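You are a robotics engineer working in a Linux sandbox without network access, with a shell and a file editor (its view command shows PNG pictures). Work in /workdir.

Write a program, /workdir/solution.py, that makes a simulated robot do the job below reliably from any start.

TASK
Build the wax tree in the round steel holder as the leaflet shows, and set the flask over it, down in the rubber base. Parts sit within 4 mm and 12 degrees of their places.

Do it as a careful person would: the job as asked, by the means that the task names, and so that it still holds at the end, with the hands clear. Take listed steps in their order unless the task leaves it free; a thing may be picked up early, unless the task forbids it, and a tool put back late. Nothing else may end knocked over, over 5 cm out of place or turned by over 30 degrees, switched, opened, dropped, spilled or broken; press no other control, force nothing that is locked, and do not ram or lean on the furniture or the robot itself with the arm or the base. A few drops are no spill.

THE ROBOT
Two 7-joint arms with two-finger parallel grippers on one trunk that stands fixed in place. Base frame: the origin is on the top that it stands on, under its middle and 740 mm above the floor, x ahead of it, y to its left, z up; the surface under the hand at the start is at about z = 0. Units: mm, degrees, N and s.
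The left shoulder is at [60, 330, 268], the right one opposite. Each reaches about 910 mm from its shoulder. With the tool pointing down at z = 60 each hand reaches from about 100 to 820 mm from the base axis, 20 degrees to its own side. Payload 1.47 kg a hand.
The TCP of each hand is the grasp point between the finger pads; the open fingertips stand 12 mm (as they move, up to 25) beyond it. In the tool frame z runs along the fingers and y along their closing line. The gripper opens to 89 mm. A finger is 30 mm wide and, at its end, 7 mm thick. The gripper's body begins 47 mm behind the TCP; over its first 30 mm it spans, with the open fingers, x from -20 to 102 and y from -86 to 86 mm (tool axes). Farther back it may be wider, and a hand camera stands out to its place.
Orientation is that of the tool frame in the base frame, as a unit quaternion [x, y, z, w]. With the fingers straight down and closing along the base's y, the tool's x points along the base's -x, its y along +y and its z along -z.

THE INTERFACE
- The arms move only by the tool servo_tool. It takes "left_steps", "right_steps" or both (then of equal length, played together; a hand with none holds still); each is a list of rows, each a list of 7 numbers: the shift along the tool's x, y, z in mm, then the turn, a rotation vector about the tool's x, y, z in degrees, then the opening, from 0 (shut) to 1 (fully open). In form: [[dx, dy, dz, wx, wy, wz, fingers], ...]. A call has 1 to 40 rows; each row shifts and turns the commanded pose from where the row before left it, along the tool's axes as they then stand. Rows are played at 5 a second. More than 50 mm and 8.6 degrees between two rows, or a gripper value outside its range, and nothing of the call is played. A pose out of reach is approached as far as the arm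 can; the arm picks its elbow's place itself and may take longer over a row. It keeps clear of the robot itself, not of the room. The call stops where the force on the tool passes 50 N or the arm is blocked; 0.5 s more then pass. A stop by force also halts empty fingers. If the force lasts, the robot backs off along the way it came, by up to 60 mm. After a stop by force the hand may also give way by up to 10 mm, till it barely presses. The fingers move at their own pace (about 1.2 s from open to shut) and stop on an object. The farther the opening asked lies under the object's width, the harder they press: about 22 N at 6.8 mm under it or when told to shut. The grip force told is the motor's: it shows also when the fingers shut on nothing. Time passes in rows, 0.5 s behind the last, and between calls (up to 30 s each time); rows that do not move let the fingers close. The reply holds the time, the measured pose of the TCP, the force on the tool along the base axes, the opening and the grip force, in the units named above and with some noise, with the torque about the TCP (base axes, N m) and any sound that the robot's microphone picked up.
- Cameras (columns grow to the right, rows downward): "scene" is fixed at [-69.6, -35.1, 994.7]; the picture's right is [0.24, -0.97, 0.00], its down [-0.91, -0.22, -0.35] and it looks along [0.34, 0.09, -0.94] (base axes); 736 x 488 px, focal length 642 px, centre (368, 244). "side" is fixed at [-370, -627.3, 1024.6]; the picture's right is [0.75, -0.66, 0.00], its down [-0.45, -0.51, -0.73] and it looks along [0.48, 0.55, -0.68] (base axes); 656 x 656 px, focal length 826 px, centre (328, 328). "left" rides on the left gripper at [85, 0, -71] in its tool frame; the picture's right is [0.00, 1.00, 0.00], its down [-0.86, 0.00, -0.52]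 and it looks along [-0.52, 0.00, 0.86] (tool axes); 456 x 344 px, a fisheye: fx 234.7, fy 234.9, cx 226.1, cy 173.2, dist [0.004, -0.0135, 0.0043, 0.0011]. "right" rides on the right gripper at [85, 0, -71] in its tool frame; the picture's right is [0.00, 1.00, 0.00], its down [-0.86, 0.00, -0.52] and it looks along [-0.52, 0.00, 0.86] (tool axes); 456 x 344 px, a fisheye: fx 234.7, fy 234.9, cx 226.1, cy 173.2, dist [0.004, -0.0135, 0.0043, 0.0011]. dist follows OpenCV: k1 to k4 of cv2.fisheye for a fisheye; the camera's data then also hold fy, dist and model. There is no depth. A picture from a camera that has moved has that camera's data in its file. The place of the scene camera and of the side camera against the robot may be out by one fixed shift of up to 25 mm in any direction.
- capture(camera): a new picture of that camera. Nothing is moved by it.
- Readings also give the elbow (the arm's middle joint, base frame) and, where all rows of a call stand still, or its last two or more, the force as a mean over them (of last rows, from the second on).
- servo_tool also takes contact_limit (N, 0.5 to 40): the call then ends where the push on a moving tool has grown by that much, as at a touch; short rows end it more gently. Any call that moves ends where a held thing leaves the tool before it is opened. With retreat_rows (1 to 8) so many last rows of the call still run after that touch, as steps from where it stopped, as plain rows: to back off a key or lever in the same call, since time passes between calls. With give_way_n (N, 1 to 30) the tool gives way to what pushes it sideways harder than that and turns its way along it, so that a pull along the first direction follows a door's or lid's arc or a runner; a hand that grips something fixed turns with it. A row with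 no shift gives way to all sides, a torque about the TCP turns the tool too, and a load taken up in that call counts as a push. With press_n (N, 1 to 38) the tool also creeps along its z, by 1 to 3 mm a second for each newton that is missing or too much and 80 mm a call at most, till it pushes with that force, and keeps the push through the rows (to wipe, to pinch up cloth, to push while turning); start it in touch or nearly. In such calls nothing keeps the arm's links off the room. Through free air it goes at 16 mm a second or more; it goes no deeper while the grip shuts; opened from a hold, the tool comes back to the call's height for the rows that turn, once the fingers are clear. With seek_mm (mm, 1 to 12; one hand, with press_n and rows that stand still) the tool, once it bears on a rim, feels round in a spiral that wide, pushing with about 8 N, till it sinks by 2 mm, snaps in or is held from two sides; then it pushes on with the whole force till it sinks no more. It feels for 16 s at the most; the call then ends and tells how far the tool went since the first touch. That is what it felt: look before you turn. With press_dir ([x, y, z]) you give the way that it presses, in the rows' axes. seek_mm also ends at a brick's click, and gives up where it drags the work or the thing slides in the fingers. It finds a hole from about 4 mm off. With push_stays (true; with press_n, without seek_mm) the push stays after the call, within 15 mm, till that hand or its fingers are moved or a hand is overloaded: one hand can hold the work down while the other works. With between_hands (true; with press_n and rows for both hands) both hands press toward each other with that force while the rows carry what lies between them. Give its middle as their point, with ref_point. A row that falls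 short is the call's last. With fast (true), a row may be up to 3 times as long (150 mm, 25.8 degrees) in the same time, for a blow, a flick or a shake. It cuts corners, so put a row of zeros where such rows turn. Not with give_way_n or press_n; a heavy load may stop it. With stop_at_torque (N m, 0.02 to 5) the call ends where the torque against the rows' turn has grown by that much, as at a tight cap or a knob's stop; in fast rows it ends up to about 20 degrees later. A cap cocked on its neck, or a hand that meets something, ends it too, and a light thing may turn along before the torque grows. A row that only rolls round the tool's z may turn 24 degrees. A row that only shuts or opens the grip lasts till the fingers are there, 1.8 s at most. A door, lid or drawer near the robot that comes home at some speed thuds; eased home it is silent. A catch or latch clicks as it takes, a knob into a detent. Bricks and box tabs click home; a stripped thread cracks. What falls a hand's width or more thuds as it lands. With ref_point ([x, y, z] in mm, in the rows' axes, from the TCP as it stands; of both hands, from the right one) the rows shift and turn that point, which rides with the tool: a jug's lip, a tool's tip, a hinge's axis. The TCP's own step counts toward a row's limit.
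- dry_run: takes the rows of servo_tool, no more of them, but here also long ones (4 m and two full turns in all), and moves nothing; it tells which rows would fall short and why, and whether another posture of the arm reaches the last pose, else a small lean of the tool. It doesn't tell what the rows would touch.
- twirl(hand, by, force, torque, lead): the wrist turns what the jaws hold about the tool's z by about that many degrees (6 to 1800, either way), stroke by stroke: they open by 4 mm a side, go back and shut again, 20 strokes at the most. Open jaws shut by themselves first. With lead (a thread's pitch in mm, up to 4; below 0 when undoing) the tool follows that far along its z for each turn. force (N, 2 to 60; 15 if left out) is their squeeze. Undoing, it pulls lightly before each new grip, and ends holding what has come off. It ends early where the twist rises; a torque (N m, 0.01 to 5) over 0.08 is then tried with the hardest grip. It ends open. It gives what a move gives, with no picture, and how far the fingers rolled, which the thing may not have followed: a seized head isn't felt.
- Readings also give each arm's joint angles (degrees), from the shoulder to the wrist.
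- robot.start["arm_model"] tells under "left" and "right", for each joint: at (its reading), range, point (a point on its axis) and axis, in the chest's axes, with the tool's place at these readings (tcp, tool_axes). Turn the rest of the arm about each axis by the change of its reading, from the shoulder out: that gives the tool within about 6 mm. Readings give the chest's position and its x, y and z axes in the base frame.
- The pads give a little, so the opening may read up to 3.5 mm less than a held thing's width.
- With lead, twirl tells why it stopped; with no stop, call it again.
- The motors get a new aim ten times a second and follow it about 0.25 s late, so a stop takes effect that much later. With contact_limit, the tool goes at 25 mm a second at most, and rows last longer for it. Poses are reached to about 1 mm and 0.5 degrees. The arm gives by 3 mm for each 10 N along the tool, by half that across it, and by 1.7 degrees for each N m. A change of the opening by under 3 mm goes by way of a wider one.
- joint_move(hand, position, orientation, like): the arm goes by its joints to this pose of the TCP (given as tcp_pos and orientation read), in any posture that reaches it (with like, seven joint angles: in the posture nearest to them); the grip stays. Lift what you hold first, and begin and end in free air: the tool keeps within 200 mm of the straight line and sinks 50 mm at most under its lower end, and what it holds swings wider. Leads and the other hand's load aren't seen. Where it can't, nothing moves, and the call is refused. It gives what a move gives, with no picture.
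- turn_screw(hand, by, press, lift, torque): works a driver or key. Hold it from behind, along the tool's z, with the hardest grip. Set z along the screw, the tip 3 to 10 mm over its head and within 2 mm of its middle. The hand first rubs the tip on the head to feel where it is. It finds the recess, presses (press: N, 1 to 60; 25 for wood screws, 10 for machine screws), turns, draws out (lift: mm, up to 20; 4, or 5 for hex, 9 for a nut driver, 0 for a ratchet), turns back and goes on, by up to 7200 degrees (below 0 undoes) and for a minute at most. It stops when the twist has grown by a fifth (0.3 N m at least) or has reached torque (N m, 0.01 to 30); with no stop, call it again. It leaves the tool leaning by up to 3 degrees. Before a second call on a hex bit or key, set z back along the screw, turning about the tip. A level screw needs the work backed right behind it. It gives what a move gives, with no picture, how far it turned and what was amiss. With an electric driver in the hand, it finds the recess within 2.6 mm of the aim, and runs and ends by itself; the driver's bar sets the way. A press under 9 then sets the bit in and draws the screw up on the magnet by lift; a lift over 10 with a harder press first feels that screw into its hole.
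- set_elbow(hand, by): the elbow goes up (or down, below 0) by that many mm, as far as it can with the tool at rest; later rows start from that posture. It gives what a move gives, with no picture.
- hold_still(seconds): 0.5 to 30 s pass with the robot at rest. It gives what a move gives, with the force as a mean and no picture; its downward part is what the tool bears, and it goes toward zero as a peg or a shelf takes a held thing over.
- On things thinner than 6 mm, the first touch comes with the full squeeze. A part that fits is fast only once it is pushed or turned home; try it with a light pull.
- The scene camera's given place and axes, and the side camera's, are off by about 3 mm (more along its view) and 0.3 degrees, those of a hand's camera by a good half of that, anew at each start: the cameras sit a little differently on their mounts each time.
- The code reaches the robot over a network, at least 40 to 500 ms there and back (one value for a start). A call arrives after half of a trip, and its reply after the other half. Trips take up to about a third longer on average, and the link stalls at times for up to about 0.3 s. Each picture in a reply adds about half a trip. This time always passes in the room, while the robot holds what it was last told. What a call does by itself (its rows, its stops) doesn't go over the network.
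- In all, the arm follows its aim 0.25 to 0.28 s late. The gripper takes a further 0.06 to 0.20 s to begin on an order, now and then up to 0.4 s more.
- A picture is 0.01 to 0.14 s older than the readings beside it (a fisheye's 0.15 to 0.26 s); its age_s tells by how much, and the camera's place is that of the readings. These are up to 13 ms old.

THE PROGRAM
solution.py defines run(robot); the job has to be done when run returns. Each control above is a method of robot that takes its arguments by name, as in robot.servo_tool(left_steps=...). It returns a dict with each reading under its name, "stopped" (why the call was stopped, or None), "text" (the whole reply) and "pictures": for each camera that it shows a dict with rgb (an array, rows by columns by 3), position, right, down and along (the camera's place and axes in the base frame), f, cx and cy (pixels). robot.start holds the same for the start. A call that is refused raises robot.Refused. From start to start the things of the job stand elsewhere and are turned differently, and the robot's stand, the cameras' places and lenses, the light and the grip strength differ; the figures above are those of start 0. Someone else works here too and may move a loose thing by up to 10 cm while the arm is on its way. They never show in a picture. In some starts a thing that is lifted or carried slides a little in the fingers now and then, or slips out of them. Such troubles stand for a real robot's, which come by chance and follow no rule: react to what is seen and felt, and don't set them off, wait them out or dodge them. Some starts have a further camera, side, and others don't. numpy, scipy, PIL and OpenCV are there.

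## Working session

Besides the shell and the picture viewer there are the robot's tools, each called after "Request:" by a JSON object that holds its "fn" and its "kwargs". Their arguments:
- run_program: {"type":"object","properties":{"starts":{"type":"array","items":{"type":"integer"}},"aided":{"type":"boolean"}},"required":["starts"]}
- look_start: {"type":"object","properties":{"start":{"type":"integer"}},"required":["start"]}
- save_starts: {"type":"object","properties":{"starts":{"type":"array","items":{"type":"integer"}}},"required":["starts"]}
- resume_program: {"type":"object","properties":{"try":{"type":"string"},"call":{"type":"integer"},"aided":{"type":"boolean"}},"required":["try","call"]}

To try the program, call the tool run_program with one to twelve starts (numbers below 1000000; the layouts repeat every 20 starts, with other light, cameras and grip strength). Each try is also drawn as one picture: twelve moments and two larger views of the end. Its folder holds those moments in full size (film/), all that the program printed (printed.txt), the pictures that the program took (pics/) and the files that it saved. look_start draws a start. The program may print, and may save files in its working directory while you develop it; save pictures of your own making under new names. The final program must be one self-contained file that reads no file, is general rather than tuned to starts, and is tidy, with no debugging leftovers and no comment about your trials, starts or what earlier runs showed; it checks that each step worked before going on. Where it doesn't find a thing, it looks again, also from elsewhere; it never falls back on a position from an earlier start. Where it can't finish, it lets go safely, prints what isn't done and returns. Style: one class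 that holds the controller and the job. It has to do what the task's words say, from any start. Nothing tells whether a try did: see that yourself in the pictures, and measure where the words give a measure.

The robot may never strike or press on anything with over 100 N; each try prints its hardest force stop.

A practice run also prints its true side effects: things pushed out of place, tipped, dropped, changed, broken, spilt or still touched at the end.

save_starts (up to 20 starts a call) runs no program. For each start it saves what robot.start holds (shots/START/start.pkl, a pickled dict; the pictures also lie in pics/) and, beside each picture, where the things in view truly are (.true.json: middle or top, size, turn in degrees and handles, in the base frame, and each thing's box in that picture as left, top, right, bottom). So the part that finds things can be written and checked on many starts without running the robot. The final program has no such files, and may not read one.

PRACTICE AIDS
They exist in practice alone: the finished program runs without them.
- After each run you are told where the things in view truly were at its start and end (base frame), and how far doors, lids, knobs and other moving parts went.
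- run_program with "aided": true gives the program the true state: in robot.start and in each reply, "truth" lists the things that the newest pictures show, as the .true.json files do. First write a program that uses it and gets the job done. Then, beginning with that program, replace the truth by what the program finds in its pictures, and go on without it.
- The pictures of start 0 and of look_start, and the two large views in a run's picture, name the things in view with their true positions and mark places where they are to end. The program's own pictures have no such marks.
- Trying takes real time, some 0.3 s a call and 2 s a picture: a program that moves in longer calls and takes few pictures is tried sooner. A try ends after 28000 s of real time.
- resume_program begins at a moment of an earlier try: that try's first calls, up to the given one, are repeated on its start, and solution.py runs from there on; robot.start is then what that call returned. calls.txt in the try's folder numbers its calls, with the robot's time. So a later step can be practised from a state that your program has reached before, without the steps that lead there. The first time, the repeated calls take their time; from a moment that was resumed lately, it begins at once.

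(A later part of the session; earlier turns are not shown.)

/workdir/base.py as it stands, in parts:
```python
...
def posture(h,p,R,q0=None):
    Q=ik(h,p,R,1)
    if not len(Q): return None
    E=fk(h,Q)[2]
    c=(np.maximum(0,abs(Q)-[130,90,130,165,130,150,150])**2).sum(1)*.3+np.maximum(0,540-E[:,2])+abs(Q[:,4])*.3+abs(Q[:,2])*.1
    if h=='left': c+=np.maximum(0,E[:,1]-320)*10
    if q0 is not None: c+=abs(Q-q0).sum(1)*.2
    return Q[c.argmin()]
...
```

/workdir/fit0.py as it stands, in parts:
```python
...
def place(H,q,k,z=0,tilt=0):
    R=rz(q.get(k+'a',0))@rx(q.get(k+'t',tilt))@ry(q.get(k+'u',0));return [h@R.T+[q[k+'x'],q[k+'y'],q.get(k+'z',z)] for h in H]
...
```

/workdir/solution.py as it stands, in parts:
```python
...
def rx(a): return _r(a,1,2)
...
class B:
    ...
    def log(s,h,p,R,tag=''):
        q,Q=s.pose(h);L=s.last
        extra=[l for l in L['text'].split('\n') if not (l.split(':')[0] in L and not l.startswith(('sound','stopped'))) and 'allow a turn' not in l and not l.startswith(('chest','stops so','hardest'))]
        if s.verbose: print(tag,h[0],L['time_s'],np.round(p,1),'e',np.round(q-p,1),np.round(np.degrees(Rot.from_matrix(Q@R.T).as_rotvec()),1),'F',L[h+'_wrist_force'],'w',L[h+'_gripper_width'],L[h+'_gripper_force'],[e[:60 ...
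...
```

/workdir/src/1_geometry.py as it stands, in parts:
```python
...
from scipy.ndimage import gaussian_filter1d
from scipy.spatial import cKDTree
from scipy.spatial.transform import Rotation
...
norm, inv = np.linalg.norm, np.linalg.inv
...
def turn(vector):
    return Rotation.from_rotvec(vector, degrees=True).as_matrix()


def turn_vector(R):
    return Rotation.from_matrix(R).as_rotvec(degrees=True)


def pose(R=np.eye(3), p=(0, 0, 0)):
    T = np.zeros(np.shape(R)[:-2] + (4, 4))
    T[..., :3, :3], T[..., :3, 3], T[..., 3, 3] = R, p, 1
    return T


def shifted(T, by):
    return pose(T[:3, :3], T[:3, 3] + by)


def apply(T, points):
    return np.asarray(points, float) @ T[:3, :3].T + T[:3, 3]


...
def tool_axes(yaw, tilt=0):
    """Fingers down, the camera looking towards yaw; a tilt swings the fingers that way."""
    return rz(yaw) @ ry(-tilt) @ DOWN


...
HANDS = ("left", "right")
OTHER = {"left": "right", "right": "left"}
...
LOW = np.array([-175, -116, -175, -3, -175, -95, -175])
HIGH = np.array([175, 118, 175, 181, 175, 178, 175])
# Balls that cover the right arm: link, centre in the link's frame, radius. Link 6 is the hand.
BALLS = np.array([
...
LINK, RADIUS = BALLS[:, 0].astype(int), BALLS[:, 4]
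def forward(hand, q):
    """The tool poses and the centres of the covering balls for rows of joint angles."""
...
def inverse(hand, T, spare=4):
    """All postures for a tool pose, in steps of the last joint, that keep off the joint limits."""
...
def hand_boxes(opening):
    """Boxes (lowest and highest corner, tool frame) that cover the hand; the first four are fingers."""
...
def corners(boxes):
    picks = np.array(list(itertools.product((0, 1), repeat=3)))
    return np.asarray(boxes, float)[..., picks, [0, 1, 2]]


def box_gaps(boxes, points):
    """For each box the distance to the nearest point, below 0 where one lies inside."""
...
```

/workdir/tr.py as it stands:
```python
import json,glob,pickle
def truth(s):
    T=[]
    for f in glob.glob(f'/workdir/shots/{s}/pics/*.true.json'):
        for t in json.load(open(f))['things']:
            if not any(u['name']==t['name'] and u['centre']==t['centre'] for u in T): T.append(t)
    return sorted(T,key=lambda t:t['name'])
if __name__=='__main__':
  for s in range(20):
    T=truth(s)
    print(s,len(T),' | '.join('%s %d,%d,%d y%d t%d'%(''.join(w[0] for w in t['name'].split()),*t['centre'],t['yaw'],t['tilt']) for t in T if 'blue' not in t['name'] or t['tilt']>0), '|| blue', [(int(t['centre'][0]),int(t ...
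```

View /workdir/v/l.png

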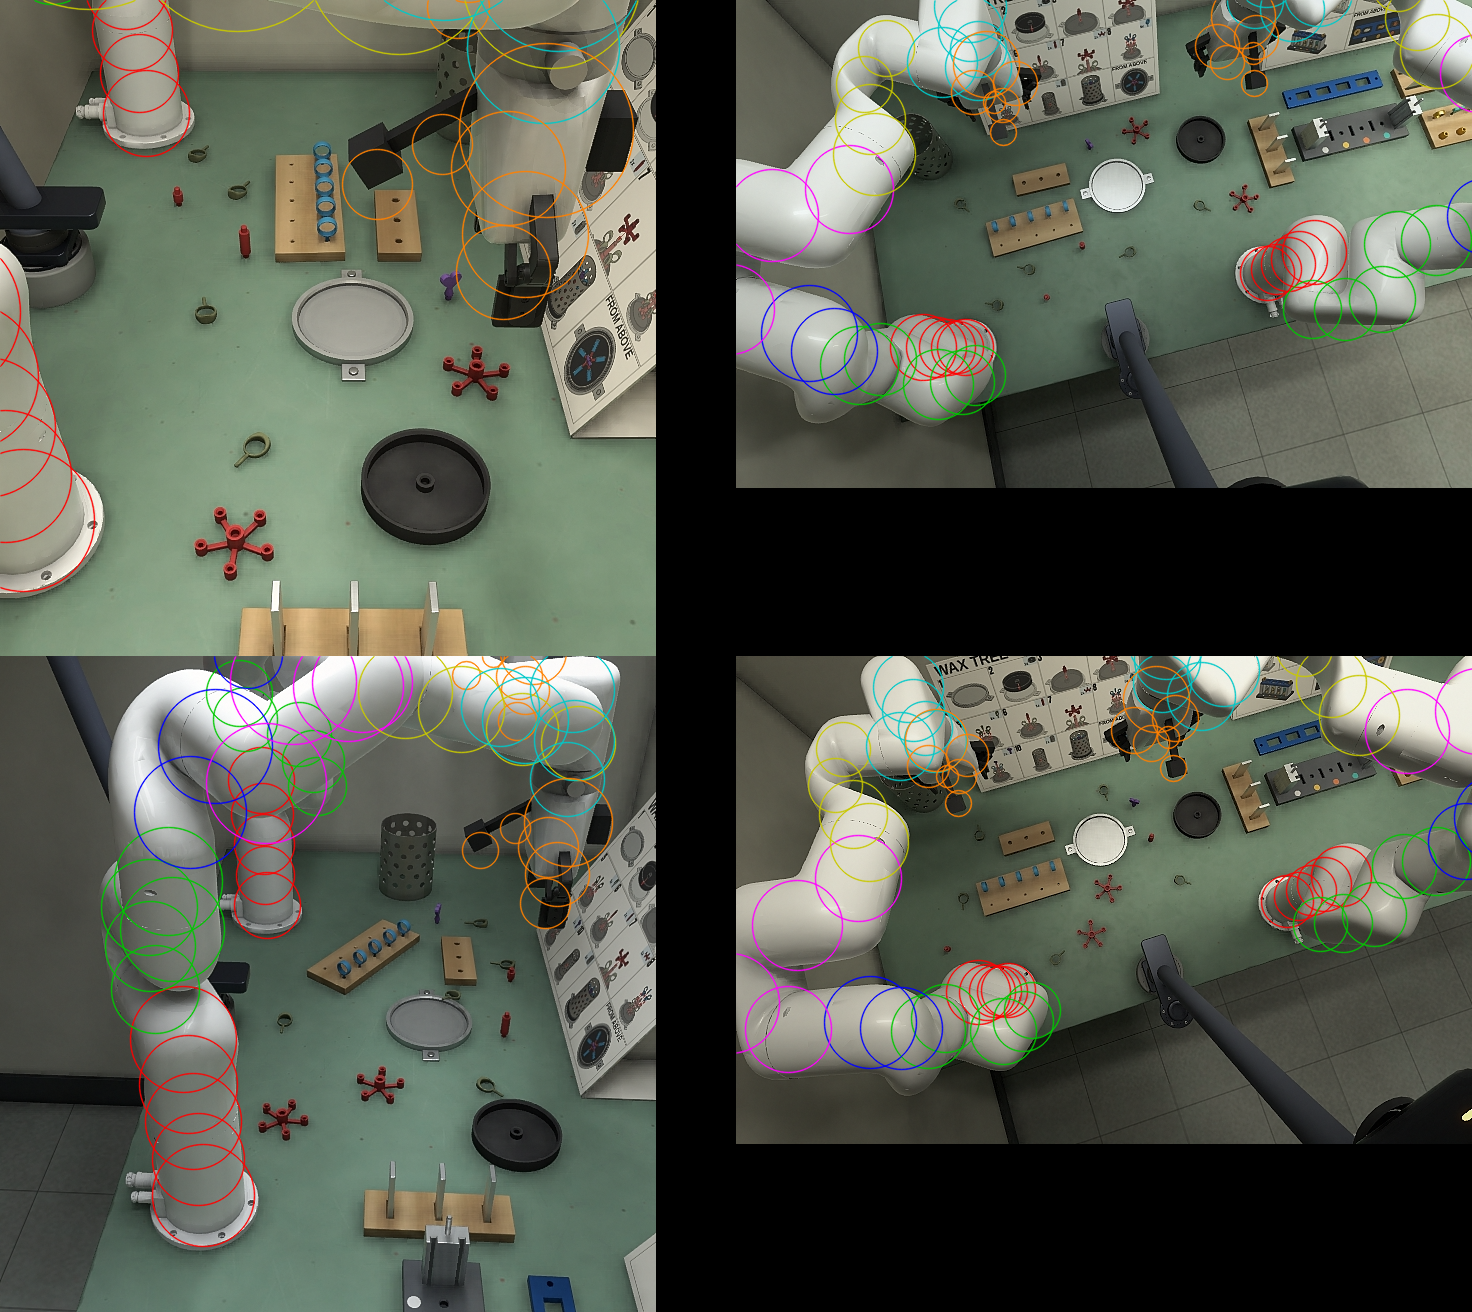

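```bash
cd /workdir/src; cat > 2_shapes.py <<'E'
# ---------------------------------------------------------------- the things

def circle(r, z, x=0.0, y=0.0, n=24):
    a = np.linspace(0, 2 * np.pi, n, endpoint=False)
    return np.stack([x + r * np.cos(a), y + r * np.sin(a), np.full(n, z)], 1)


def lathe(profile, x=0.0, n=24):
    return np.concatenate([circle(r, z, x, n=n) for r, z in profile])


def turned_skin(profile, step, x=0.0):
    """Points on the surface that a profile of (radius, height) sweeps out."""
    rings = []
    for a, b in zip(profile, profile[1:]):
        for r, z in np.linspace(a, b, int(norm(np.subtract(a, b)) / step) + 2):
            rings.append(circle(r, z, x, n=int(2 * np.pi * r / step) + 1))
    return np.concatenate(rings)


def box_skin(low, high, step):
    """Points on the top and the sides of a box."""
    axes = [np.linspace(a, b, int((b - a) / step) + 2) for a, b in zip(low, high)]
    P = np.stack(np.meshgrid(*axes), -1).reshape(-1, 3)
    return P[(P[:, :2] == low[:2]).any(1) | (P == high).any(1)]


E
cat > 4_motion.py <<'E'
class Setback(Exception):
    """A step did not work out; the job looks again and tries once more."""


class WaxTreeJob:
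    # ------------------------------------------------------------ state and readings

    def __init__(self, robot):
        self.robot = robot
        self.readings = robot.start
        self.aim = {hand: self.tool(hand) for hand in HANDS}
        self.jaws = {hand: min(self.opening(hand), 89) for hand in HANDS}
        self.load = {hand: None for hand in HANDS}
        self.mount = {hand: np.eye(4) for hand in HANDS}
        self.things = []
        self.random = np.random.default_rng(0)
        self.furnish(None)

    def tool(self, hand):
        R = Rotation.from_quat(self.readings[hand + "_orientation"]).as_matrix()
        return pose(R, self.readings[hand + "_tcp_pos"])

    def joints(self, hand):
        return np.array(self.readings[hand + "_joint angles"], float)

    def opening(self, hand):
        return self.readings[hand + "_gripper_width"]

    # ------------------------------------------------------------ free room

    def furnish(self, holder):
        """Sets up what stands fixed; until the holder is found, at its nearest possible place."""
        x, y = (225, -85) if holder is None else holder[:2]
        self.walls = np.array([x + 400, y + 555])
        slope = np.linspace(0, 1, 36)[:, None] * [165, 0, 262]
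        edge = np.outer(np.arange(y - 760, y + (400 if holder is None else 245), 9.0), Y)
        leaflets = (edge[:, None] + slope).reshape(-1, 3) + (x + 183) * X
        side = 50 if holder is None else y
        neighbour = box_skin((x - 150, side - 560, 0), (x + 190, side - 345, 85), 10)
        mast = [turned_skin([(47, 0), (47, 100)], 6), box_skin((-110, -28, 98), (74, 28, 122), 6),
                turned_skin([(26, 120), (26, 900)], 20)]
        self.fixed = np.concatenate([leaflets, neighbour, *mast])
        self.survey_room()

    def survey_room(self):
        """Gathers the points that the arms must keep clear of."""
        standing = [apply(t.T, SHAPES[t.kind].skin) for t in self.things if t.T is not None]
        self.room = np.concatenate([self.fixed, *standing])
        self.tall = cKDTree(self.room[self.room[:, 2] > 48])

    def arm_gaps(self, hand, q, other):
        """The spare room of an arm in each posture, with the other arm in the given one."""
        C = forward(hand, q)[1]
        arm = (LINK > 0) & (LINK < 6)
        room = self.tall.query(C[:, arm], distance_upper_bound=120)[0]
        room = np.minimum(room, C[:, arm, 2] - 45) - RADIUS[arm]
        walls = (self.walls - C[:, LINK > 0, :2]).min(2) - RADIUS[LINK > 0]
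        i, j = np.nonzero((LINK - LINK[:, None] > 2) & (LINK[:, None] < 4))
        itself = norm(C[:, i] - C[:, j], axis=2) - RADIUS[i] - RADIUS[j]
        D = forward(OTHER[hand], other)[1][0]
        apart = norm(C[:, 5:, None] - D, axis=3) - RADIUS[5:, None] - RADIUS - 30 * (LINK > 0)
        return np.min([room.min(1) - 8, walls.min(1), itself.min(1), apart.min((1, 2))], axis=0)

    @staticmethod
    def hand_gaps(T, boxes, points):
        """The spare room of boxes that ride on a tool pose, against points and the table."""
        tips = apply(T, corners(boxes))
        low, high = tips.min((0, 1)) - 25, tips.max((0, 1)) + 25
        near = points[((points > low) & (points < high)).all(1)]
        return np.minimum(box_gaps(boxes, apply(inv(T), near)), tips[..., 2].min(1))

    def postures(self, hand, T, other=PARKED):
        """The free postures for a tool pose and what each costs, the best first."""
        q = inverse(hand, T)
        cost = 0.1 * (np.maximum(0, abs(q - EASY) - EASY_SPAN) ** 2).sum(1)
        cost += abs(q) @ [0.1, 0, 0.2, 0, 0.3, 0, 0] + 0.3 * abs(q - self.joints(hand)).max(1)
        q, cost = q[cost < 400], cost[cost < 400]
        if not len(q):
            return q, cost
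        gap = self.arm_gaps(hand, q, other)
        cost += 3 * np.maximum(0, 25 - gap)
        order = [k for k in np.argsort(cost) if gap[k] > 0]
        return q[order], cost[order]

    @staticmethod
    def posture_near(hand, T, like):
        q = inverse(hand, T, spare=2)
        if len(q):
            best = q[norm(q - like, axis=1).argmin()]
            return best if abs(best - like).max() < 45 else None
        return None

    # ------------------------------------------------------------ long moves

    def carried_boxes(self, hand):
        boxes, load = hand_boxes(self.opening(hand)), self.load[hand]
        if load is None:
            return boxes
        P = apply(load.grip, SHAPES[load.kind].skin)
        return np.concatenate([boxes, [[P.min(0), P.max(0)]]])

    def leg_gaps(self, hand, q):
        boxes = self.carried_boxes(hand)
        by_hand = [self.hand_gaps(T, boxes, self.room).min() for T in forward(hand, q)[0]]
        return np.array([self.arm_gaps(hand, q, self.joints(OTHER[hand])), by_hand])

    def leg_is_free(self, hand, a, b):
        """Whether the straight way between two postures has room; less is asked close to its ends."""
        C = forward(hand, np.linspace(a, b, 9))[1]
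        length = norm(np.diff(C, axis=0), axis=2).max(1).sum()
        gaps = self.leg_gaps(hand, np.linspace(a, b, int(length / 18) + 3))
        way = np.linspace(0, length, gaps.shape[1]) / 10
        wanted = np.minimum(gaps[:, :1] - 2 + way, gaps[:, -1:] - 2 + way[::-1])
        return bool((gaps >= np.minimum(wanted, [[0], [16]])).all())

    def route(self, hand, goal):
        """Postures that lead freely from the present one to the goal, or None."""
        start = self.joints(hand)
        if self.leg_is_free(hand, start, goal):
            return [goal]
        nodes = [PARKED]
        for q, lift in itertools.product((start, goal, (start + goal) / 2), (50, 130, 240)):
            nodes.append(self.posture_near(hand, shifted(forward(hand, q)[0][0], lift * Z), q))
        nodes = [q for q in nodes if q is not None]
        nodes += [nodes[k % len(nodes)] + self.random.normal(0, 18, 7) for k in range(24)]
        nodes = np.clip(nodes, LOW + 5, HIGH - 5)
        nodes = np.vstack([start, goal, nodes[(self.leg_gaps(hand, nodes).T > [0, 16]).all(1)]])
        steps = abs(nodes[:, None] - nodes)
        cost, checked = steps.max(2) + 0.2 * steps.sum(2) + 45, set()
        cost[0, 1] = cost[1, 0] = np.inf
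        while len(checked) < 60:
            before = dijkstra(cost, indices=1, return_predecessors=True)[1]
            if before[0] < 0:
                break
            path = [0]
            while path[-1] != 1:
                path.append(before[path[-1]])
            for a, b in set(zip(path, path[1:])) - checked:
                checked.add((a, b))
                if not self.leg_is_free(hand, nodes[a], nodes[b]):
                    cost[a, b] = cost[b, a] = np.inf
                    break
            else:
                return list(nodes[path[1:]])
        return None

    def swing(self, hand, a, b):
        """One leg by the joints, halved until the tool keeps close to its straight line."""
        T = forward(hand, np.linspace(a, b, 13))[0]
        P = T[:, :3, 3]
        bow = norm(P - np.linspace(P[0], P[-1], 13), axis=1).max()
        if bow > 150 or P[:, 2].min() < min(P[0, 2], P[-1, 2]) - 35:
            self.swing(hand, a, (a + b) / 2)
            self.swing(hand, (a + b) / 2, b)
            return
        try:
            self.readings = self.robot.joint_move(
                hand=hand, position=P[-1].tolist(), like=b.tolist(),
                orientation=Rotation.from_matrix(T[-1, :3, :3]).as_quat().tolist())
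        except self.robot.Refused as refusal:
            raise Setback(f"the {hand} arm refused a move: {refusal}")
        self.aim[hand] = T[-1]
        if self.readings["stopped"]:
            self.aim[hand] = self.tool(hand)
            raise Setback(f"the {hand} arm was stopped on its way")

    def travel(self, hand, goal, then=()):
        """Goes to a posture. The other arm makes way for it and for the postures to follow."""
        other = OTHER[hand]
        room = self.arm_gaps(hand, np.array([goal, *then]), self.joints(other)).min()
        way = self.route(hand, goal) if room > 0 or self.is_parked(other) else None
        if way is None and not self.is_parked(other):
            self.park(other)
            way = self.route(hand, goal)
        if way is None:
            raise Setback(f"no free way for the {hand} arm")
        for q in way:
            self.swing(hand, self.joints(hand), q)

    def is_parked(self, hand):
        return abs(self.joints(hand) - PARKED).max() < 3

    def park(self, hand):
        if not self.is_parked(hand):
            way = self.route(hand, PARKED)
            if way is None:
                raise Setback(f"no free way to park the {hand} arm")
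            for q in way:
                self.swing(hand, self.joints(hand), q)

    # ------------------------------------------------------------ short moves

    def rows(self, hand, start, T, step):
        spin, shift = turn_vector(start[:3, :3].T @ T[:3, :3]), T[:3, 3] - start[:3, 3]
        n = int(min(36, max(1, np.ceil(norm(shift) / step), np.ceil(norm(spin) / 8))))
        return [[*((start[:3, :3] @ turn(spin * k / n)).T @ shift / n).tolist(),
                 *(spin / n).tolist(), float(self.jaws[hand] / 89)] for k in range(n)]

    def slide(self, hand, T, step=20, still=0, **options):
        """A straight move; tells whether it was stopped on the way."""
        rows = self.rows(hand, self.aim[hand], T, step)
        rows += [[0] * 6 + rows[-1][6:]] * still
        self.readings = self.robot.servo_tool(**{hand + "_steps": rows}, **options)
        stopped = bool(self.readings["stopped"])
        astray = norm(self.tool(hand)[:3, 3] - T[:3, 3]) > 3
        self.aim[hand] = self.tool(hand) if stopped or astray else T
        return stopped

    def set_jaws(self, hand, opening, still=1):
        self.jaws[hand] = float(np.clip(opening, 0, 89))
        self.slide(hand, self.aim[hand], still=still)

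E
python - <<'E'
exec(open('/workdir/src/1_geometry.py').read())
np.set_printoptions(precision=0,suppress=True,linewidth=200)
for q in ([15,-30,0,105,0,60,0],[10,-30,0,110,0,90,0],[10,-35,0,115,0,110,0],[10,-30,0,105,0,110,0]):
    T,C=forward('left',q);print(q,T[0,:3,3],T[0,:3,2]*100,'maxy',(C[0,:,1]+RADIUS).max(),'minz',(C[0,12:,2]-RADIUS[12:]).min(),'minx',(C[0,:,0]-RADIUS).min())
E
```

```text
[15, -30, 0, 105, 0, 60, 0] [483. 217. 591.] [ 68. -18. -71.] maxy 494.2407833556288 minz 501.99544330884055 minx -86.00928575698248
[10, -30, 0, 110, 0, 90, 0] [395. 271. 454.] [ 17.  -3. -98.] maxy 484.4988439070737 minz 426.8632918425451 minx -87.92517215476141
[10, -35, 0, 115, 0, 110, 0] [287. 290. 418.] [-17.   3. -98.] maxy 488.6696555924278 minz 390.5976374134358 minx -111.55594001503852
[10, -30, 0, 105, 0, 110, 0] [320. 284. 459.] [  -9.    2. -100.] maxy 485.63765588295234 minz 431.99650334645054 minx -89.49670107156321
```

```bash
cd /workdir; python - <<'E'
exec(open('/workdir/src/1_geometry.py').read())
np.set_printoptions(precision=0,suppress=True,linewidth=200)
for q in ([15,-5,0,80,0,100,0],[15,-8,0,85,0,100,0],[10,0,5,75,0,100,0],[20,-5,-5,80,0,95,0]):
    T,C=forward('left',q);print(q,T[0,:3,3],T[0,:3,2]*100,'maxy',(C[0,:,1]+RADIUS).max(),'minz',(C[0,12:,2]-RADIUS[12:]).min(),'minx',(C[0,:,0]-RADIUS).min(),'maxx',(C[0,:,0]+RADIUS).max())
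E
cd src
python - <<'E'
s=open('1_geometry.py').read()
s=s.replace("from scipy.spatial import cKDTree","from scipy.sparse.csgraph import dijkstra\nfrom scipy.spatial import cKDTree")
s=s.replace("# Balls that cover","EASY, EASY_SPAN = np.array([0, 0, 0, 100, 0, 55, 0]), np.array([110, 85, 110, 68, 130, 95, 155])\nPARKED = np.array([15.0, -5, 0, 80, 0, 100, 0])\n# Balls that cover")
open('1_geometry.py','w').write(s)
E
cat > ../dev_head.py <<'E'

import pickle
np.set_printoptions(precision=1,suppress=True,linewidth=220)
class Tap:
    """development only: logs every call and keeps the pictures with the truth"""
    def __init__(s,r): s._r=r;s.Refused=r.Refused;s.start=r.start;s.n=0;s.t=0;s.quiet=False;s.truth=None
    def __getattr__(s,name):
        def call(**kw):
            try: o=getattr(s._r,name)(**kw)
            except s.Refused as e: print('   !REFUSED',name,e);raise
            s.n+=1;s.t=o.get('time_s',s.t)
            if name=='capture':
                t=o.get('truth');s.truth=t['things'] if isinstance(t,dict) else t
                pickle.dump(dict(o,truth=s.truth),open('cap%04d.pkl'%s.n,'wb'))
            if name in('servo_tool','joint_move','hold_still') and not s.quiet:
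                h=kw.get('hand') or ('left' if 'left_steps' in kw else 'right')
                snd=[l for l in o['text'].split('\n') if 'sound' in l or 'heard' in l or 'short' in l]
                print('   #%d %.0fs %s %s'%(s.n,s.t,name[:5],h[0]),np.array(o[h+'_tcp_pos']),'F',np.array(o[h+'_wrist_force']),'w',o[h+'_gripper_width'],np.array(o[h+'_joint angles']).round().astype(int) if name[0]=='j' else '',(o['stopped'] or '')[:110],snd or '')
            return o
        return call
E
cat > ../ex.py <<'E'
SHAPES={}
def cam_tool(p,yaw,tilt):
    R=tool_axes(yaw,tilt);return pose(R,np.array(p,float)-R@[85,0,-71])
SURVEY=[((270,-20,340),-90,-12),((150,-200,270),-90,-12),((150,-330,270),180,0),((440,-240,270),180,-12),((440,-50,270),180,-12),((330,-120,250),-90,-12),((130,-30,270),180,-5)]
def run(robot):
    r=Tap(robot);j=WaxTreeJob(r)
    j.walls[1]=490
    for h in HANDS: j.park(h)
    def shot(h,T):
        q,c=j.postures(h,T)
        if not len(q): print('no posture',h,T[:3,3]);return
        try: j.travel(h,q[0])
        except Setback as e: print(e);return
        r.capture(camera=h)
    for h,views in (('right',VR),('left',VL)):
        for p,yaw,tilt in views: shot(h,cam_tool(p,yaw,tilt))
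E
cat > ../t_cov.py <<'E'
import sys
exec(open('/workdir/src/1_geometry.py').read()+open('/workdir/src/2_shapes.py').read()+open('/workdir/src/4_motion.py').read())
import pickle
from cam import Cam
SHAPES={}
np.set_printoptions(precision=0,suppress=True,linewidth=200)
S=pickle.load(open('/workdir/shots/0/start.pkl','rb'))
j=WaxTreeJob(SimpleNamespace(start=S));j.walls[1]=490
def cam_tool(p,yaw,tilt):
    R=tool_axes(yaw,tilt);return pose(R,np.array(p,float)-R@[85,0,-71])
exec(open('/workdir/views.py').read())
gx,gy=np.meshgrid(np.arange(-20,600,4.),np.arange(-380,500,4.));G=np.stack([gx,gy,0*gx],-1).reshape(-1,3);cnt=np.zeros(len(G))
for h,V in(('right',VR),('left',VL)):
    for p,yaw,tilt in V:
        T=cam_tool(p,yaw,tilt);t=time.time();q,c=j.postures(h,T);print(h,p,yaw,tilt,T[:3,3],q[:1],c[:1],j.hand_gaps(T,hand_boxes(89),j.room).min().round(),round(time.time()-t,3))
        if not len(q): continue
        L=apply(inv(T),G)-[85,0,-71];a=np.array([-.52,0,.86]);d=np.array([-.86,0,-.52]);z=L@a;x=L[:,1];y=L@d
        r=np.hypot(x,y);th=np.arctan2(r,z);u=235*th*x/r;v=235*th*y/r
        cnt+=(abs(u)<205)&(v>-160)&(th<.9)&((v<25)|((abs(u)<60)&(v<125)))&(norm(L,axis=1)<370)
im=(np.clip(cnt,0,4)*60).reshape(gx.shape).astype(np.uint8).T[::-1,::-1]
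im=cv2.cvtColor(cv2.resize(im,None,fx=4,fy=4,interpolation=cv2.INTER_NEAREST),cv2.COLOR_GRAY2BGR)
from tr import truth
for s in range(20):
    for t in truth(s): cv2.circle(im,(int(500-t['centre'][1]),int(600-t['centre'][0])),3,(0,0,255),-1)
cv2.imwrite('/workdir/v/l.png',im)
E
cat > ../views.py <<'E'
VR=[((370,-20,330),180,-10),((440,-70,270),180,-15),((440,-260,270),150,-15),((290,-270,270),180,0),((230,-130,270),180,5),((300,-120,250),-90,-12)]
VL=[((300,120,250),90,-12),((230,110,270),180,5),((300,300,270),180,5),((440,320,270),-170,-15),((440,120,270),180,-15),((330,340,270),110,-12)]
E
cd ..; python t_cov.py
```

```text
[15, -5, 0, 80, 0, 100, 0] [480. 217. 489.] [   8.   -2. -100.] maxy 461.16441976541245 minz 461.7094559703876 minx -17.96598171943227 maxx 580.2214887599824
[15, -8, 0, 85, 0, 100, 0] [462. 222. 476.] [   5.   -1. -100.] maxy 464.5146766786253 minz 448.5234592461207 minx -23.492921787828607 maxx 565.1692547324253
[10, 0, 5, 75, 0, 100, 0] [505. 211. 485.] [   8.   -2. -100.] maxy 454.50334645243294 minz 458.2487329352541 minx -4.496576878358383 maxx 605.080952796963
[20, -5, -5, 80, 0, 95, 0] [500. 214. 498.] [ 17.  -5. -98.] maxy 463.8409605723538 minz 470.879330925518 minx -24.996392073488444 maxx 593.3741492332294
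right (370, -20, 330) 180 -10 [299. -20. 245.] [[ 30. -22.  24. 136.   1.  58.  52.]] [66.] 99.0 0.074
right (440, -70, 270) 180 -15 [376. -70. 179.] [[  7. -18.  35. 145.   1.  39.  42.]] [62.] 99.0 0.06
right (440, -260, 270) 150 -15 [ 385. -228.  179.] [[ -0. -31.  24. 156.   1.  44.  51.]] [62.] 99.0 0.06
right (290, -270, 270) 180 0 [ 205. -270.  199.] [[  1. -77.  15. 169.  15.  88.   4.]] [51.] 99.0 0.047
right (230, -130, 270) 180 5 [ 139. -130.  207.] [[ 62. -53.   1. 161.   5.  75.  62.]] [68.] 99.0 0.052
right (300, -120, 250) -90 -12 [ 300. -188.  163.] [[ 23. -40.  -0. 164.  14.  52. -75.]] [26.] 99.0 0.056
left (300, 120, 250) 90 -12 [300. 188. 163.] [[  7. -41.  17. 163.  27.  56. -86.]] [29.] 99.0 0.034
left (230, 110, 270) 180 5 [139. 110. 207.] [[ -1. -76.  46. 154.  46. 100.  18.]] [71.] 99.0 0.032
left (300, 300, 270) 180 5 [209. 300. 207.] [[ -0. -69.   8. 165.   7.  88.   2.]] [47.] 99.0 0.039
left (440, 320, 270) -170 -15 [377. 309. 179.] [[ -0. -39.   7. 163.   1.  41.  15.]] [49.] 99.0 0.038
left (440, 120, 270) 180 -15 [376. 120. 179.] [[ 14. -24.  24. 151.   1.  39.  36.]] [60.] 99.0 0.034
left (330, 340, 270) 110 -12 [307. 404. 183.] [] [] 99.0 0.04
```

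View /workdir/v/l.png

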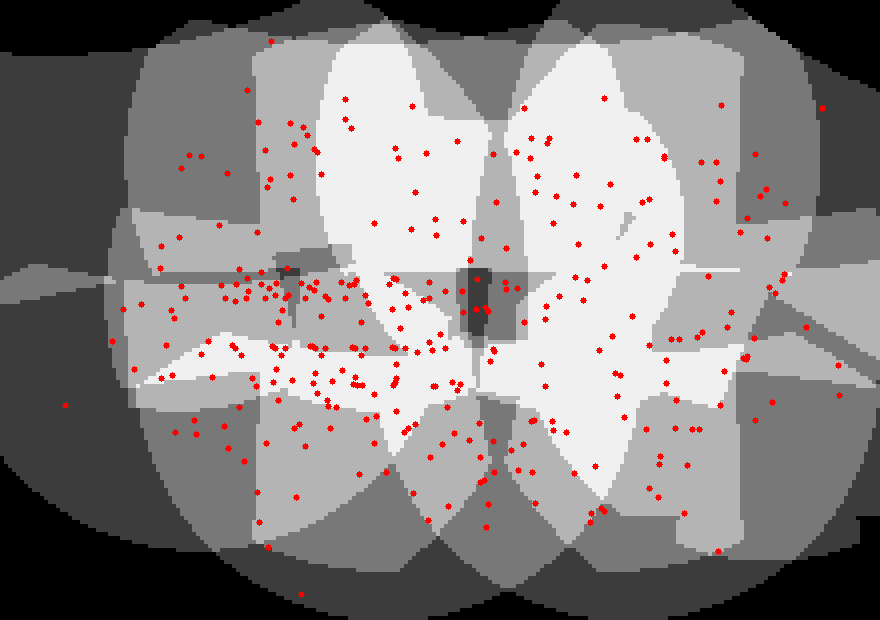

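```bash
cd /workdir/src; cat > 3_vision.py <<'E'
# ---------------------------------------------------------------- pictures

def make_view(picture, hand, tool, opening):
    """A picture with its camera and its colours told as ratios to the colour of the mat."""
    u, _, vt = np.linalg.svd(np.array([picture["right"], picture["down"], picture["along"]]).T)
    rgb = np.asarray(picture["rgb"], np.float32)
    smooth = cv2.GaussianBlur(rgb, (0, 0), 2)[::4, ::4].reshape(-1, 3)
    smooth = smooth[smooth.min(1) > 25]
    green = smooth[:, 1] ** 2 / (smooth[:, 0] * smooth[:, 2])
    mat = np.median(smooth[green > np.percentile(green, 70)], axis=0)
    return SimpleNamespace(
        hand=hand, tool=tool, opening=opening, camera=pose(u @ vt, picture["position"]),
        focal=np.array([picture["f"], picture["fy"]]), dist=list(picture["dist"])[::-1] + [1],
        centre=np.array([picture["cx"], picture["cy"]]), colour=(rgb / mat).astype(np.float32))


def project(view, points, camera=None):
    P = apply(inv(view.camera if camera is None else camera), points)
    r = norm(P[..., :2], axis=-1, keepdims=True) + 1e-9
    t = np.minimum(np.arctan2(r, P[..., 2:]), 1.5)
    return view.centre + view.focal * P[..., :2] * t * np.polyval(view.dist, t * t) / r


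def sight_lines(view, pixels):
    xy = (np.asarray(pixels, float) - view.centre) / view.focal
    t = d = norm(xy, axis=-1, keepdims=True) + 1e-9
    for _ in range(5):
        t = d / np.polyval(view.dist, t * t)
    return np.concatenate([xy / d * np.sin(t), np.cos(t)], -1) @ view.camera[:3, :3].T


def at_height(view, pixel, z):
    eye, line = view.camera[:3, 3], sight_lines(view, pixel)
    return eye + line * (z - eye[2]) / min(line[2], -0.05)


def sample(image, pixels):
    pixels = np.asarray(pixels, np.float32)
    return cv2.remap(image, pixels[..., 0], pixels[..., 1], cv2.INTER_LINEAR)


E
cat > ../ex.py <<'E'
SHAPES={}
def cam_tool(p,yaw,tilt):
    R=tool_axes(yaw,tilt);return pose(R,np.array(p,float)-R@[85,0,-71])
def rough_holder(v):
    gx,gy=np.meshgrid(np.arange(120,460,2.),np.arange(-190,160,2.),indexing='ij')
    c=np.log(sample(v.colour,project(v,np.stack([gx,gy,0*gx+6],-1)))+.03)
    a,b=c[...,0]-c[...,1],c[...,2]-c[...,1]
    m=((a>.13)&(b>.02)&(a<.6)&(c[...,1]>-.6)).astype(np.float32)
    r=np.hypot(*np.mgrid[-40:41,-40:41])*2;k=((r<62)/(r<62).sum()-((r>66)&(r<78))/((r>66)&(r<78)).sum()).astype(np.float32)
    s=cv2.filter2D(m,-1,k);i=np.unravel_index(s.argmax(),s.shape);return np.array([gx[i],gy[i],0]),s.max()
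def aimed(P,d,yaw,tilt,off,roll=0):
    R=tool_axes(yaw,tilt)@rx(roll);v=R@[-np.sin(np.radians(off)),0,np.cos(np.radians(off))]
    return pose(R,P-v*d-R@[85,0,-71])
def run(robot):
    r=Tap(robot);j=WaxTreeJob(r)
    j.walls[1]=490
    def shot(h,T,tag):
        q,c=j.postures(h,T)
        if not len(q): print('no posture',h,T[:3,3]);return
        try: j.travel(h,q[0])
        except Setback as e: print(e);return
        o=r.capture(camera=h);print('PIC',r.n,tag,h);return make_view(o['pictures'][h],h,j.tool(h),89)
    j.park('left')
    VR=[((370,-20,330),180,-10),((440,-70,270),180,-15),((440,-260,270),150,-15),((290,-270,270),180,0),((230,-130,270),180,5)]
    VL=[((230,110,270),180,5),((300,300,270),180,5),((340,400,270),-140,-10),((440,320,270),-170,-15),((440,120,270),180,-15)]
    V=[shot('right',cam_tool(*a),'survey') for a in VR]
    H,s=rough_holder(V[0]);print('holder',H,s);j.furnish(H)
    def calib(h,sg):
        for yaw,tilt,off,d in ((-90,-20,20,185),(-90,25,15,185),(180,0,15,175),(90,-20,20,185),(90,25,15,185)):
            shot(h,aimed(H+5*Z,d,yaw*sg,tilt,off),'calib')
    calib('right',1);time.sleep(.5);r.capture(camera='right');print('PIC',r.n,'again right')
    j.park('right')
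    for a in VL: shot('left',cam_tool(*a),'survey')
    calib('left',-1);j.park('left');r.capture(camera='scene');print('PIC',r.n,'scene scene')
E
cd ..; cat src/*.py dev_head.py ex.py > solution.py; python - <<'E'
exec(open('/workdir/solution.py').read())
import glob,json
for f in sorted(glob.glob('/workdir/runs/005_start0/pics/*_right.png'))[1:6]:
    p=json.load(open(f[:-4]+'.json'));p['rgb']=cv2.imread(f)[...,::-1]
    print(rough_holder(make_view(p,'right',None,89)))
S=pickle.load(open('/workdir/shots/12/start.pkl','rb'))
j=WaxTreeJob(SimpleNamespace(start=S));j.walls[1]=490
t=time.time();print(j.route('left',PARKED),time.time()-t)
E
```

```text
(array([338., -68.,   0.]), np.float32(0.818105))
(array([338., -62.,   0.]), np.float32(0.81942487))
(array([334., -70.,   0.]), np.float32(0.7302723))
(array([336., -72.,   0.]), np.float32(0.81167006))
(array([340., -72.,   0.]), np.float32(0.8215738))
[array([ 15.,  -5.,   0.,  80.,   0., 100.,   0.])] 0.03205609321594238
```

Request:
{"fn": "run_program", "kwargs": {"starts": [0,1,2,3,4,5,6,7,8,9,10,11], "aided": true}}

```text
start 0: the program ran to its end; ended at 68 s after 45 calls; force stops 0; side effects: none; picture: runs/008_start0/film.png
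truly, at the start (base frame, mm): rubber sprue base middle [404.0, -260.0, 10.0], turned -164.0 degrees; short wax trunk middle [214.0, -45.0, 14.0], turned -148.0 degrees; wax runner middle [462.0, -31.0, 9.0], turned 81.0 degrees; green signet pattern middle [168.0, 325.0, 4.0], turned 110.0 degrees; green signet pattern middle [354.0, 339.0, 4.0], turned -20.0 degrees; green signet pattern middle [322.0, 253.0, 4.0], turned 27.0 degrees; green signet pattern middle [377.0, -53.0, 8.0], turned 16.0 degrees; green signet pattern middle [302.0, 71.0, 4.0], turned -19.0 degrees; long wax trunk middle [255.0, -149.0, 23.0], turned -2.0 degrees; wax runner middle [273.0, -306.0, 9.0], turned 119.0 degrees; blue band pattern middle [231.0, 224.0, 25.0], turned -6.0 degrees; blue band pattern middle [227.0, 185.0, 25.0], turned -6.0 degrees; blue band pattern middle [223.0, 145.0, 25.0], turned -6.0 degrees; blue band pattern middle [218.0, 105.0, 25.0], turned -6.0 degrees; blue band pattern middle [214.0, 65.0, 25.0], turned -6.0 degrees; purple heart pattern middle [320.0, -87.0, 22.0], turned 112.0 degrees
truly, at the end (base frame, mm): rubber sprue base middle [404.0, -260.0, 10.0], turned -164.0 degrees; short wax trunk middle [214.0, -45.0, 14.0], turned -148.0 degrees; wax runner middle [462.0, -31.0, 9.0], turned 81.0 degrees; green signet pattern middle [168.0, 325.0, 4.0], turned 110.0 degrees; green signet pattern middle [354.0, 339.0, 4.0], turned -20.0 degrees; green signet pattern middle [322.0, 253.0, 4.0], turned 27.0 degrees; green signet pattern middle [377.0, -53.0, 8.0], turned 16.0 degrees; green signet pattern middle [302.0, 71.0, 4.0], turned -19.0 degrees; long wax trunk middle [255.0, -149.0, 23.0], turned -2.0 degrees; wax runner middle [273.0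, -306.0, 9.0], turned 119.0 degrees; blue band pattern middle [231.0, 224.0, 25.0], turned -6.0 degrees; blue band pattern middle [227.0, 185.0, 25.0], turned -6.0 degrees; blue band pattern middle [223.0, 145.0, 25.0], turned -6.0 degrees; blue band pattern middle [218.0, 105.0, 25.0], turned -6.0 degrees; blue band pattern middle [214.0, 65.0, 25.0], turned -6.0 degrees; purple heart pattern middle [320.0, -87.0, 22.0], turned 112.0 degrees
  53]  
PIC 3 survey right
   #4 11s joint r [376.6 -69.6 179.6] F [-0.7 -0.2 -0.7] w 89.2 [ 15 -17  28 145  -3  40  45]  
PIC 5 survey right
   #6 13s joint r [ 385.  -228.6  178.9] F [-0.7  0.1 -0.2] w 89.2 [  2 -31  21 156  -1  44  53]  
PIC 7 survey right
   #8 15s joint r [ 204.6 -270.4  198.9] F [0.7 0.1 0.2] w 89.2 [ 22 -74   0 169   0  85  22]  
PIC 9 survey right
   #10 18s joint r [ 139.1 -129.7  206.8] F [ 0.3 -0.1  0.5] w 89.2 [ 58 -53   5 160   8  75  59]  
PIC 11 survey right
holder [336. -68.   0.] 0.89169705
   #12 22s joint r [ 336.2 -123.4   94.4] F [-0.6  1.2  0. ] w 89.2 [ 76 -22 -51 162   2  23 -65]  
PIC 13 calib right
   #14 24s joint r [336.4 -55.7 118.3] F [-0.5  0.1  0.5] w 89.2 [ 54   9  -1 125 -16  68 -28]  
PIC 15 calib right
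   #16 27s joint r [295.8 -68.1 102.7] F [-0.4 -0.1  0.2] w 89.2 [ 49 -10  -2 151   0  39  48]  
PIC 17 calib right
   #18 31s joint r [336.2 -12.5  94.5] F [ 0.  -0.3 -0.1] w 89.2 [ 52  14   3 122 -14  62 153]  
PIC 19 calib right
   #20 33s joint r [336.1 -79.9 118. ] F [-0.6 -0.6  0.3] w 89.2 [ 74 -20 -40 159  21  23 106]  
PIC 21 calib right
PIC 22 again right
   #23 38s joint r [ 479.7 -217.7  488.5] F [ 0.   0.3 -0.5] w 89.2 [ 20  -5  -5  80   0 100   0]  
   #24 40s joint l [138.9 109.7 206.2] F [ 0.2 -0.1 -0.5] w 88.5 [ 13 -65  40 155  38  89  28]  
PIC 25 survey left
   #26 42s joint l [209.2 300.2 206.2] F [0.5 0.3 0.5] w 88.5 [ -1 -69   8 165   7  88   2]  
PIC 27 survey left
   #28 44s joint l [285.2 354.  185.6] F [-0.3  1.  -0.2] w 88.5 [ -8 -62   7 170   1  64  36]  
PIC 29 survey left
   #30 46s joint l [377.7 309.  179.1] F [0.7 0.4 0.6] w 88.5 [ -1 -39   7 163   0  41  15]  
PIC 31 survey left
   #32 48s joint l [376.3 119.  179.1] F [ 0.6 -0.8 -0.1] w 88.5 [ 14 -24  24 151   1  39  36]  
PIC 33 survey left
   #34 52s joint l [336.1 -12.6  94.5] F [ 0.2  0.4 -0.2] w 88.5 [-41  15  86 147  -2  18 -45]  
PIC 35 calib left
   #36 55s joint l [336.1 -79.9 118.3] F [-0.7  0.5  0. ] w 88.5 [ 58  29   4  96 -14  78 -22]  
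PIC 37 calib left
   #38 58s joint l [296.3 -68.1 103. ] F [ 0.4  0.2 -0.2] w 88.5 [ 57   9   2 128   0  42  60]  
PIC 39 calib left
   #40 61s joint l [ 335.6 -123.9   94.3] F [-0.2 -0.7  0.6] w 88.5 [ 69  34  -8  91  -5  73 154]  
PIC 41 calib left
   #42 64s joint l [336.2 -56.  118.2] F [-0.1  0.8  0.5] w 88.5 [ 54   2  -2 140  43  23 105]  
PIC 43 calib left
   #44 68s joint l [479.5 217.4 489.1] F [-0.6 -0.4  0.5] w 88.5 [ 16  -5  -1  80   0 100   0]  
PIC 45 scene scene

start 1: the program ran to its end; ended at 71 s after 45 calls; force stops 0; side effects: none; picture: runs/008_start1/film.png
truly, at the start (base frame, mm): rubber sprue base middle [326.0, -284.0, 10.0], turned -69.0 degrees; short wax trunk middle [239.0, 10.0, 14.0], turned -5.0 degrees; wax runner middle [144.0, -160.0, 9.0], turned -134.0 degrees; green signet pattern middle [368.0, 243.0, 4.0], turned 104.0 degrees; green signet pattern middle [473.0, 197.0, 4.0], turned -148.0 degrees; green signet pattern middle [157.0, 126.0, 4.0], turned 162.0 degrees; green signet pattern middle [447.0, 74.0, 4.0], turned 40.0 degrees; green signet pattern middle [398.0, -142.0, 4.0], turned -26.0 degrees; long wax trunk middle [356.0, -78.0, 27.0], turned -89.0 degrees; wax runner middle [156.0, -23.0, 9.0], turned -105.0 degrees; blue band pattern middle [290.0, 218.0, 25.0], turned -8.0 degrees; blue band pattern middle [284.0, 179.0, 25.0], turned -8.0 degrees; blue band pattern middle [278.0, 139.0, 25.0], turned -8.0 degrees; blue band pattern middle [272.0, 100.0, 25.0], turned -8.0 degrees; blue band pattern middle [266.0, 60.0, 25.0], turned -8.0 degrees; purple heart pattern middle [461.0, -136.0, 18.0], turned 121.0 degrees
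truly, at the end (base frame, mm): rubber sprue base middle [326.0, -284.0, 10.0], turned -69.0 degrees; short wax trunk middle [239.0, 10.0, 14.0], turned -5.0 degrees; wax runner middle [144.0, -160.0, 9.0], turned -134.0 degrees; green signet pattern middle [368.0, 243.0, 4.0], turned 104.0 degrees; green signet pattern middle [473.0, 197.0, 4.0], turned -148.0 degrees; green signet pattern middle [157.0, 126.0, 4.0], turned 162.0 degrees; green signet pattern middle [447.0, 74.0, 4.0], turned 40.0 degrees; green signet pattern middle [398.0, -142.0, 4.0], turned -26.0 degrees; long wax trunk middle [356.0, -78.0, 27.0], turned -89.0 degrees; wax runner middle [156.0, -23.0, 9.0], turned -105.0 degrees; blue band pattern middle [290.0, 218.0, 25.0], turned -8.0 degrees; blue band pattern middle [284.0, 179.0, 25.0], turned -8.0 degrees; blue band pattern middle [278.0, 139.0, 25.0], turned -8.0 degrees; blue band pattern middle [272.0, 100.0, 25.0], turned -8.0 degrees; blue band pattern middle [266.0, 60.0, 25.0], turned -8.0 degrees; purple heart pattern middle [461.0, -136.0, 18.0], turned 121.0 degrees
52]  
PIC 3 survey right
   #4 11s joint r [376.5 -70.5 179.8] F [ 0.4 -0.9 -0.7] w 88.6 [ 11 -18  32 145  -1  39  43]  
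PIC 5 survey right
   #6 13s joint r [ 385.1 -228.2  179.2] F [ 0.2  0.3 -0.7] w 88.6 [  1 -31  22 156   0  44  52]  
PIC 7 survey right
   #8 16s joint r [ 205.2 -269.8  199. ] F [-0.7 -0.2 -0.6] w 88.6 [ 22 -74   0 169   0  85  22]  
PIC 9 survey right
   #10 19s joint r [ 139.2 -129.8  206.8] F [-0.2 -0.5  0.4] w 88.6 [ 58 -53   5 160   8  75  59]  
PIC 11 survey right
holder [338. -70.   0.] 0.8963853
   #12 23s joint r [ 338.4 -125.4   93.9] F [ 0.6 -0.1  0.1] w 88.6 [ 77 -23 -52 162   1  24 -65]  
PIC 13 calib right
   #14 25s joint r [337.8 -58.4 118.3] F [ 0.2 -0.1  0.3] w 88.6 [ 55   8  -2 125 -16  67 -29]  
PIC 15 calib right
   #16 28s joint r [298.5 -70.2 103.1] F [ 0.3  0.  -0.1] w 88.6 [ 42 -10   6 151   2  39  46]  
PIC 17 calib right
   #18 32s joint r [338.3 -13.9  93.7] F [ 0.  -0.1 -0.3] w 88.6 [ 56  14  -2 122 -13  61 152]  
PIC 19 calib right
   #20 34s joint r [338.1 -81.7 118.3] F [-0.3 -0.2 -0.5] w 88.6 [ 76 -20 -42 159  19  24 107]  
PIC 21 calib right
PIC 22 again right
   #23 39s joint r [ 480.1 -217.4  489.4] F [-0.6 -0.4 -0.4] w 88.6 [ 18  -5  -2  80   0 100   0]  
   #24 42s joint l [139.  110.2 206.1] F [-0.3 -0.1  0.5] w 89.1 [ 13 -65  40 155  38  89  29]  
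PIC 25 survey left
   #26 44s joint l [209.6 300.3 206.3] F [-1.   0.9  0.4] w 89.1 [  0 -69   8 165   7  88   2]  
PIC 27 survey left
   #28 46s joint l [285.4 353.9 185.1] F [0.4 0.6 0.1] w 89.1 [ -8 -62   7 170   1  64  36]  
PIC 29 survey left
   #30 48s joint l [377.4 309.1 180. ] F [-0.2  0.1  0.8] w 89.1 [  0 -39   7 163   0  41  15]  
PIC 31 survey left
   #32 51s joint l [376.5 120.9 179.3] F [-1.   0.3  0.8] w 89.1 [ 13 -24  24 151   1  39  36]  
PIC 33 survey left
   #34 54s joint l [338.2 -14.   94.6] F [ 1.2  0.2 -0.2] w 89.1 [-39  15  85 147  -1  18 -46]  
PIC 35 calib left
   #36 58s joint l [338.1 -81.9 118.5] F [ 0.3 -0.2  0.3] w 89.1 [ 57  29   6  95 -14  79 -22]  
PIC 37 calib left
   #38 61s joint l [298.4 -70.  102.9] F [-1.2  0.1 -0.3] w 89.1 [ 57  10   2 128   0  43  59]  
PIC 39 calib left
   #40 64s joint l [ 337.7 -125.2   93.9] F [0.  0.  0.2] w 89.1 [ 73  35 -13  91  -2  73 152]  
PIC 41 calib left
   #42 67s joint l [338.2 -58.  118.4] F [-0.1 -0.2 -0.2] w 89.1 [ 55   3  -3 140  42  23 105]  
PIC 43 calib left
   #44 70s joint l [479.8 218.  488.4] F [ 0.1 -0.7 -0.4] w 89.1 [ 18  -5  -3  80   0 100   0]  
PIC 45 scene scene

start 2: the program ran to its end; ended at 81 s after 45 calls; force stops 0; side effects: none; picture: runs/008_start2/film.png
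truly, at the start (base frame, mm): rubber sprue base middle [411.0, -266.0, 10.0], turned -86.0 degrees; short wax trunk middle [152.0, 272.0, 14.0], turned 86.0 degrees; wax runner middle [171.0, -199.0, 9.0], turned 148.0 degrees; green signet pattern middle [510.0, 253.0, 4.0], turned -135.0 degrees; green signet pattern middle [413.0, 233.0, 4.0], turned 17.0 degrees; green signet pattern middle [452.0, 105.0, 4.0], turned 2.0 degrees; green signet pattern middle [273.0, -227.0, 4.0], turned 159.0 degrees; green signet pattern middle [444.0, -164.0, 4.0], turned -174.0 degrees; long wax trunk middle [240.0, -166.0, 23.0], turned -91.0 degrees; wax runner middle [205.0, -339.0, 9.0], turned -1.0 degrees; blue band pattern middle [172.0, 206.0, 25.0], turned 32.0 degrees; blue band pattern middle [194.0, 172.0, 25.0], turned 32.0 degrees; blue band pattern middle [215.0, 138.0, 25.0], turned 32.0 degrees; blue band pattern middle [236.0, 104.0, 25.0], turned 32.0 degrees; blue band pattern middle [258.0, 71.0, 25.0], turned 32.0 degrees; purple heart pattern middle [168.0, -66.0, 18.0], turned 1.0 degrees
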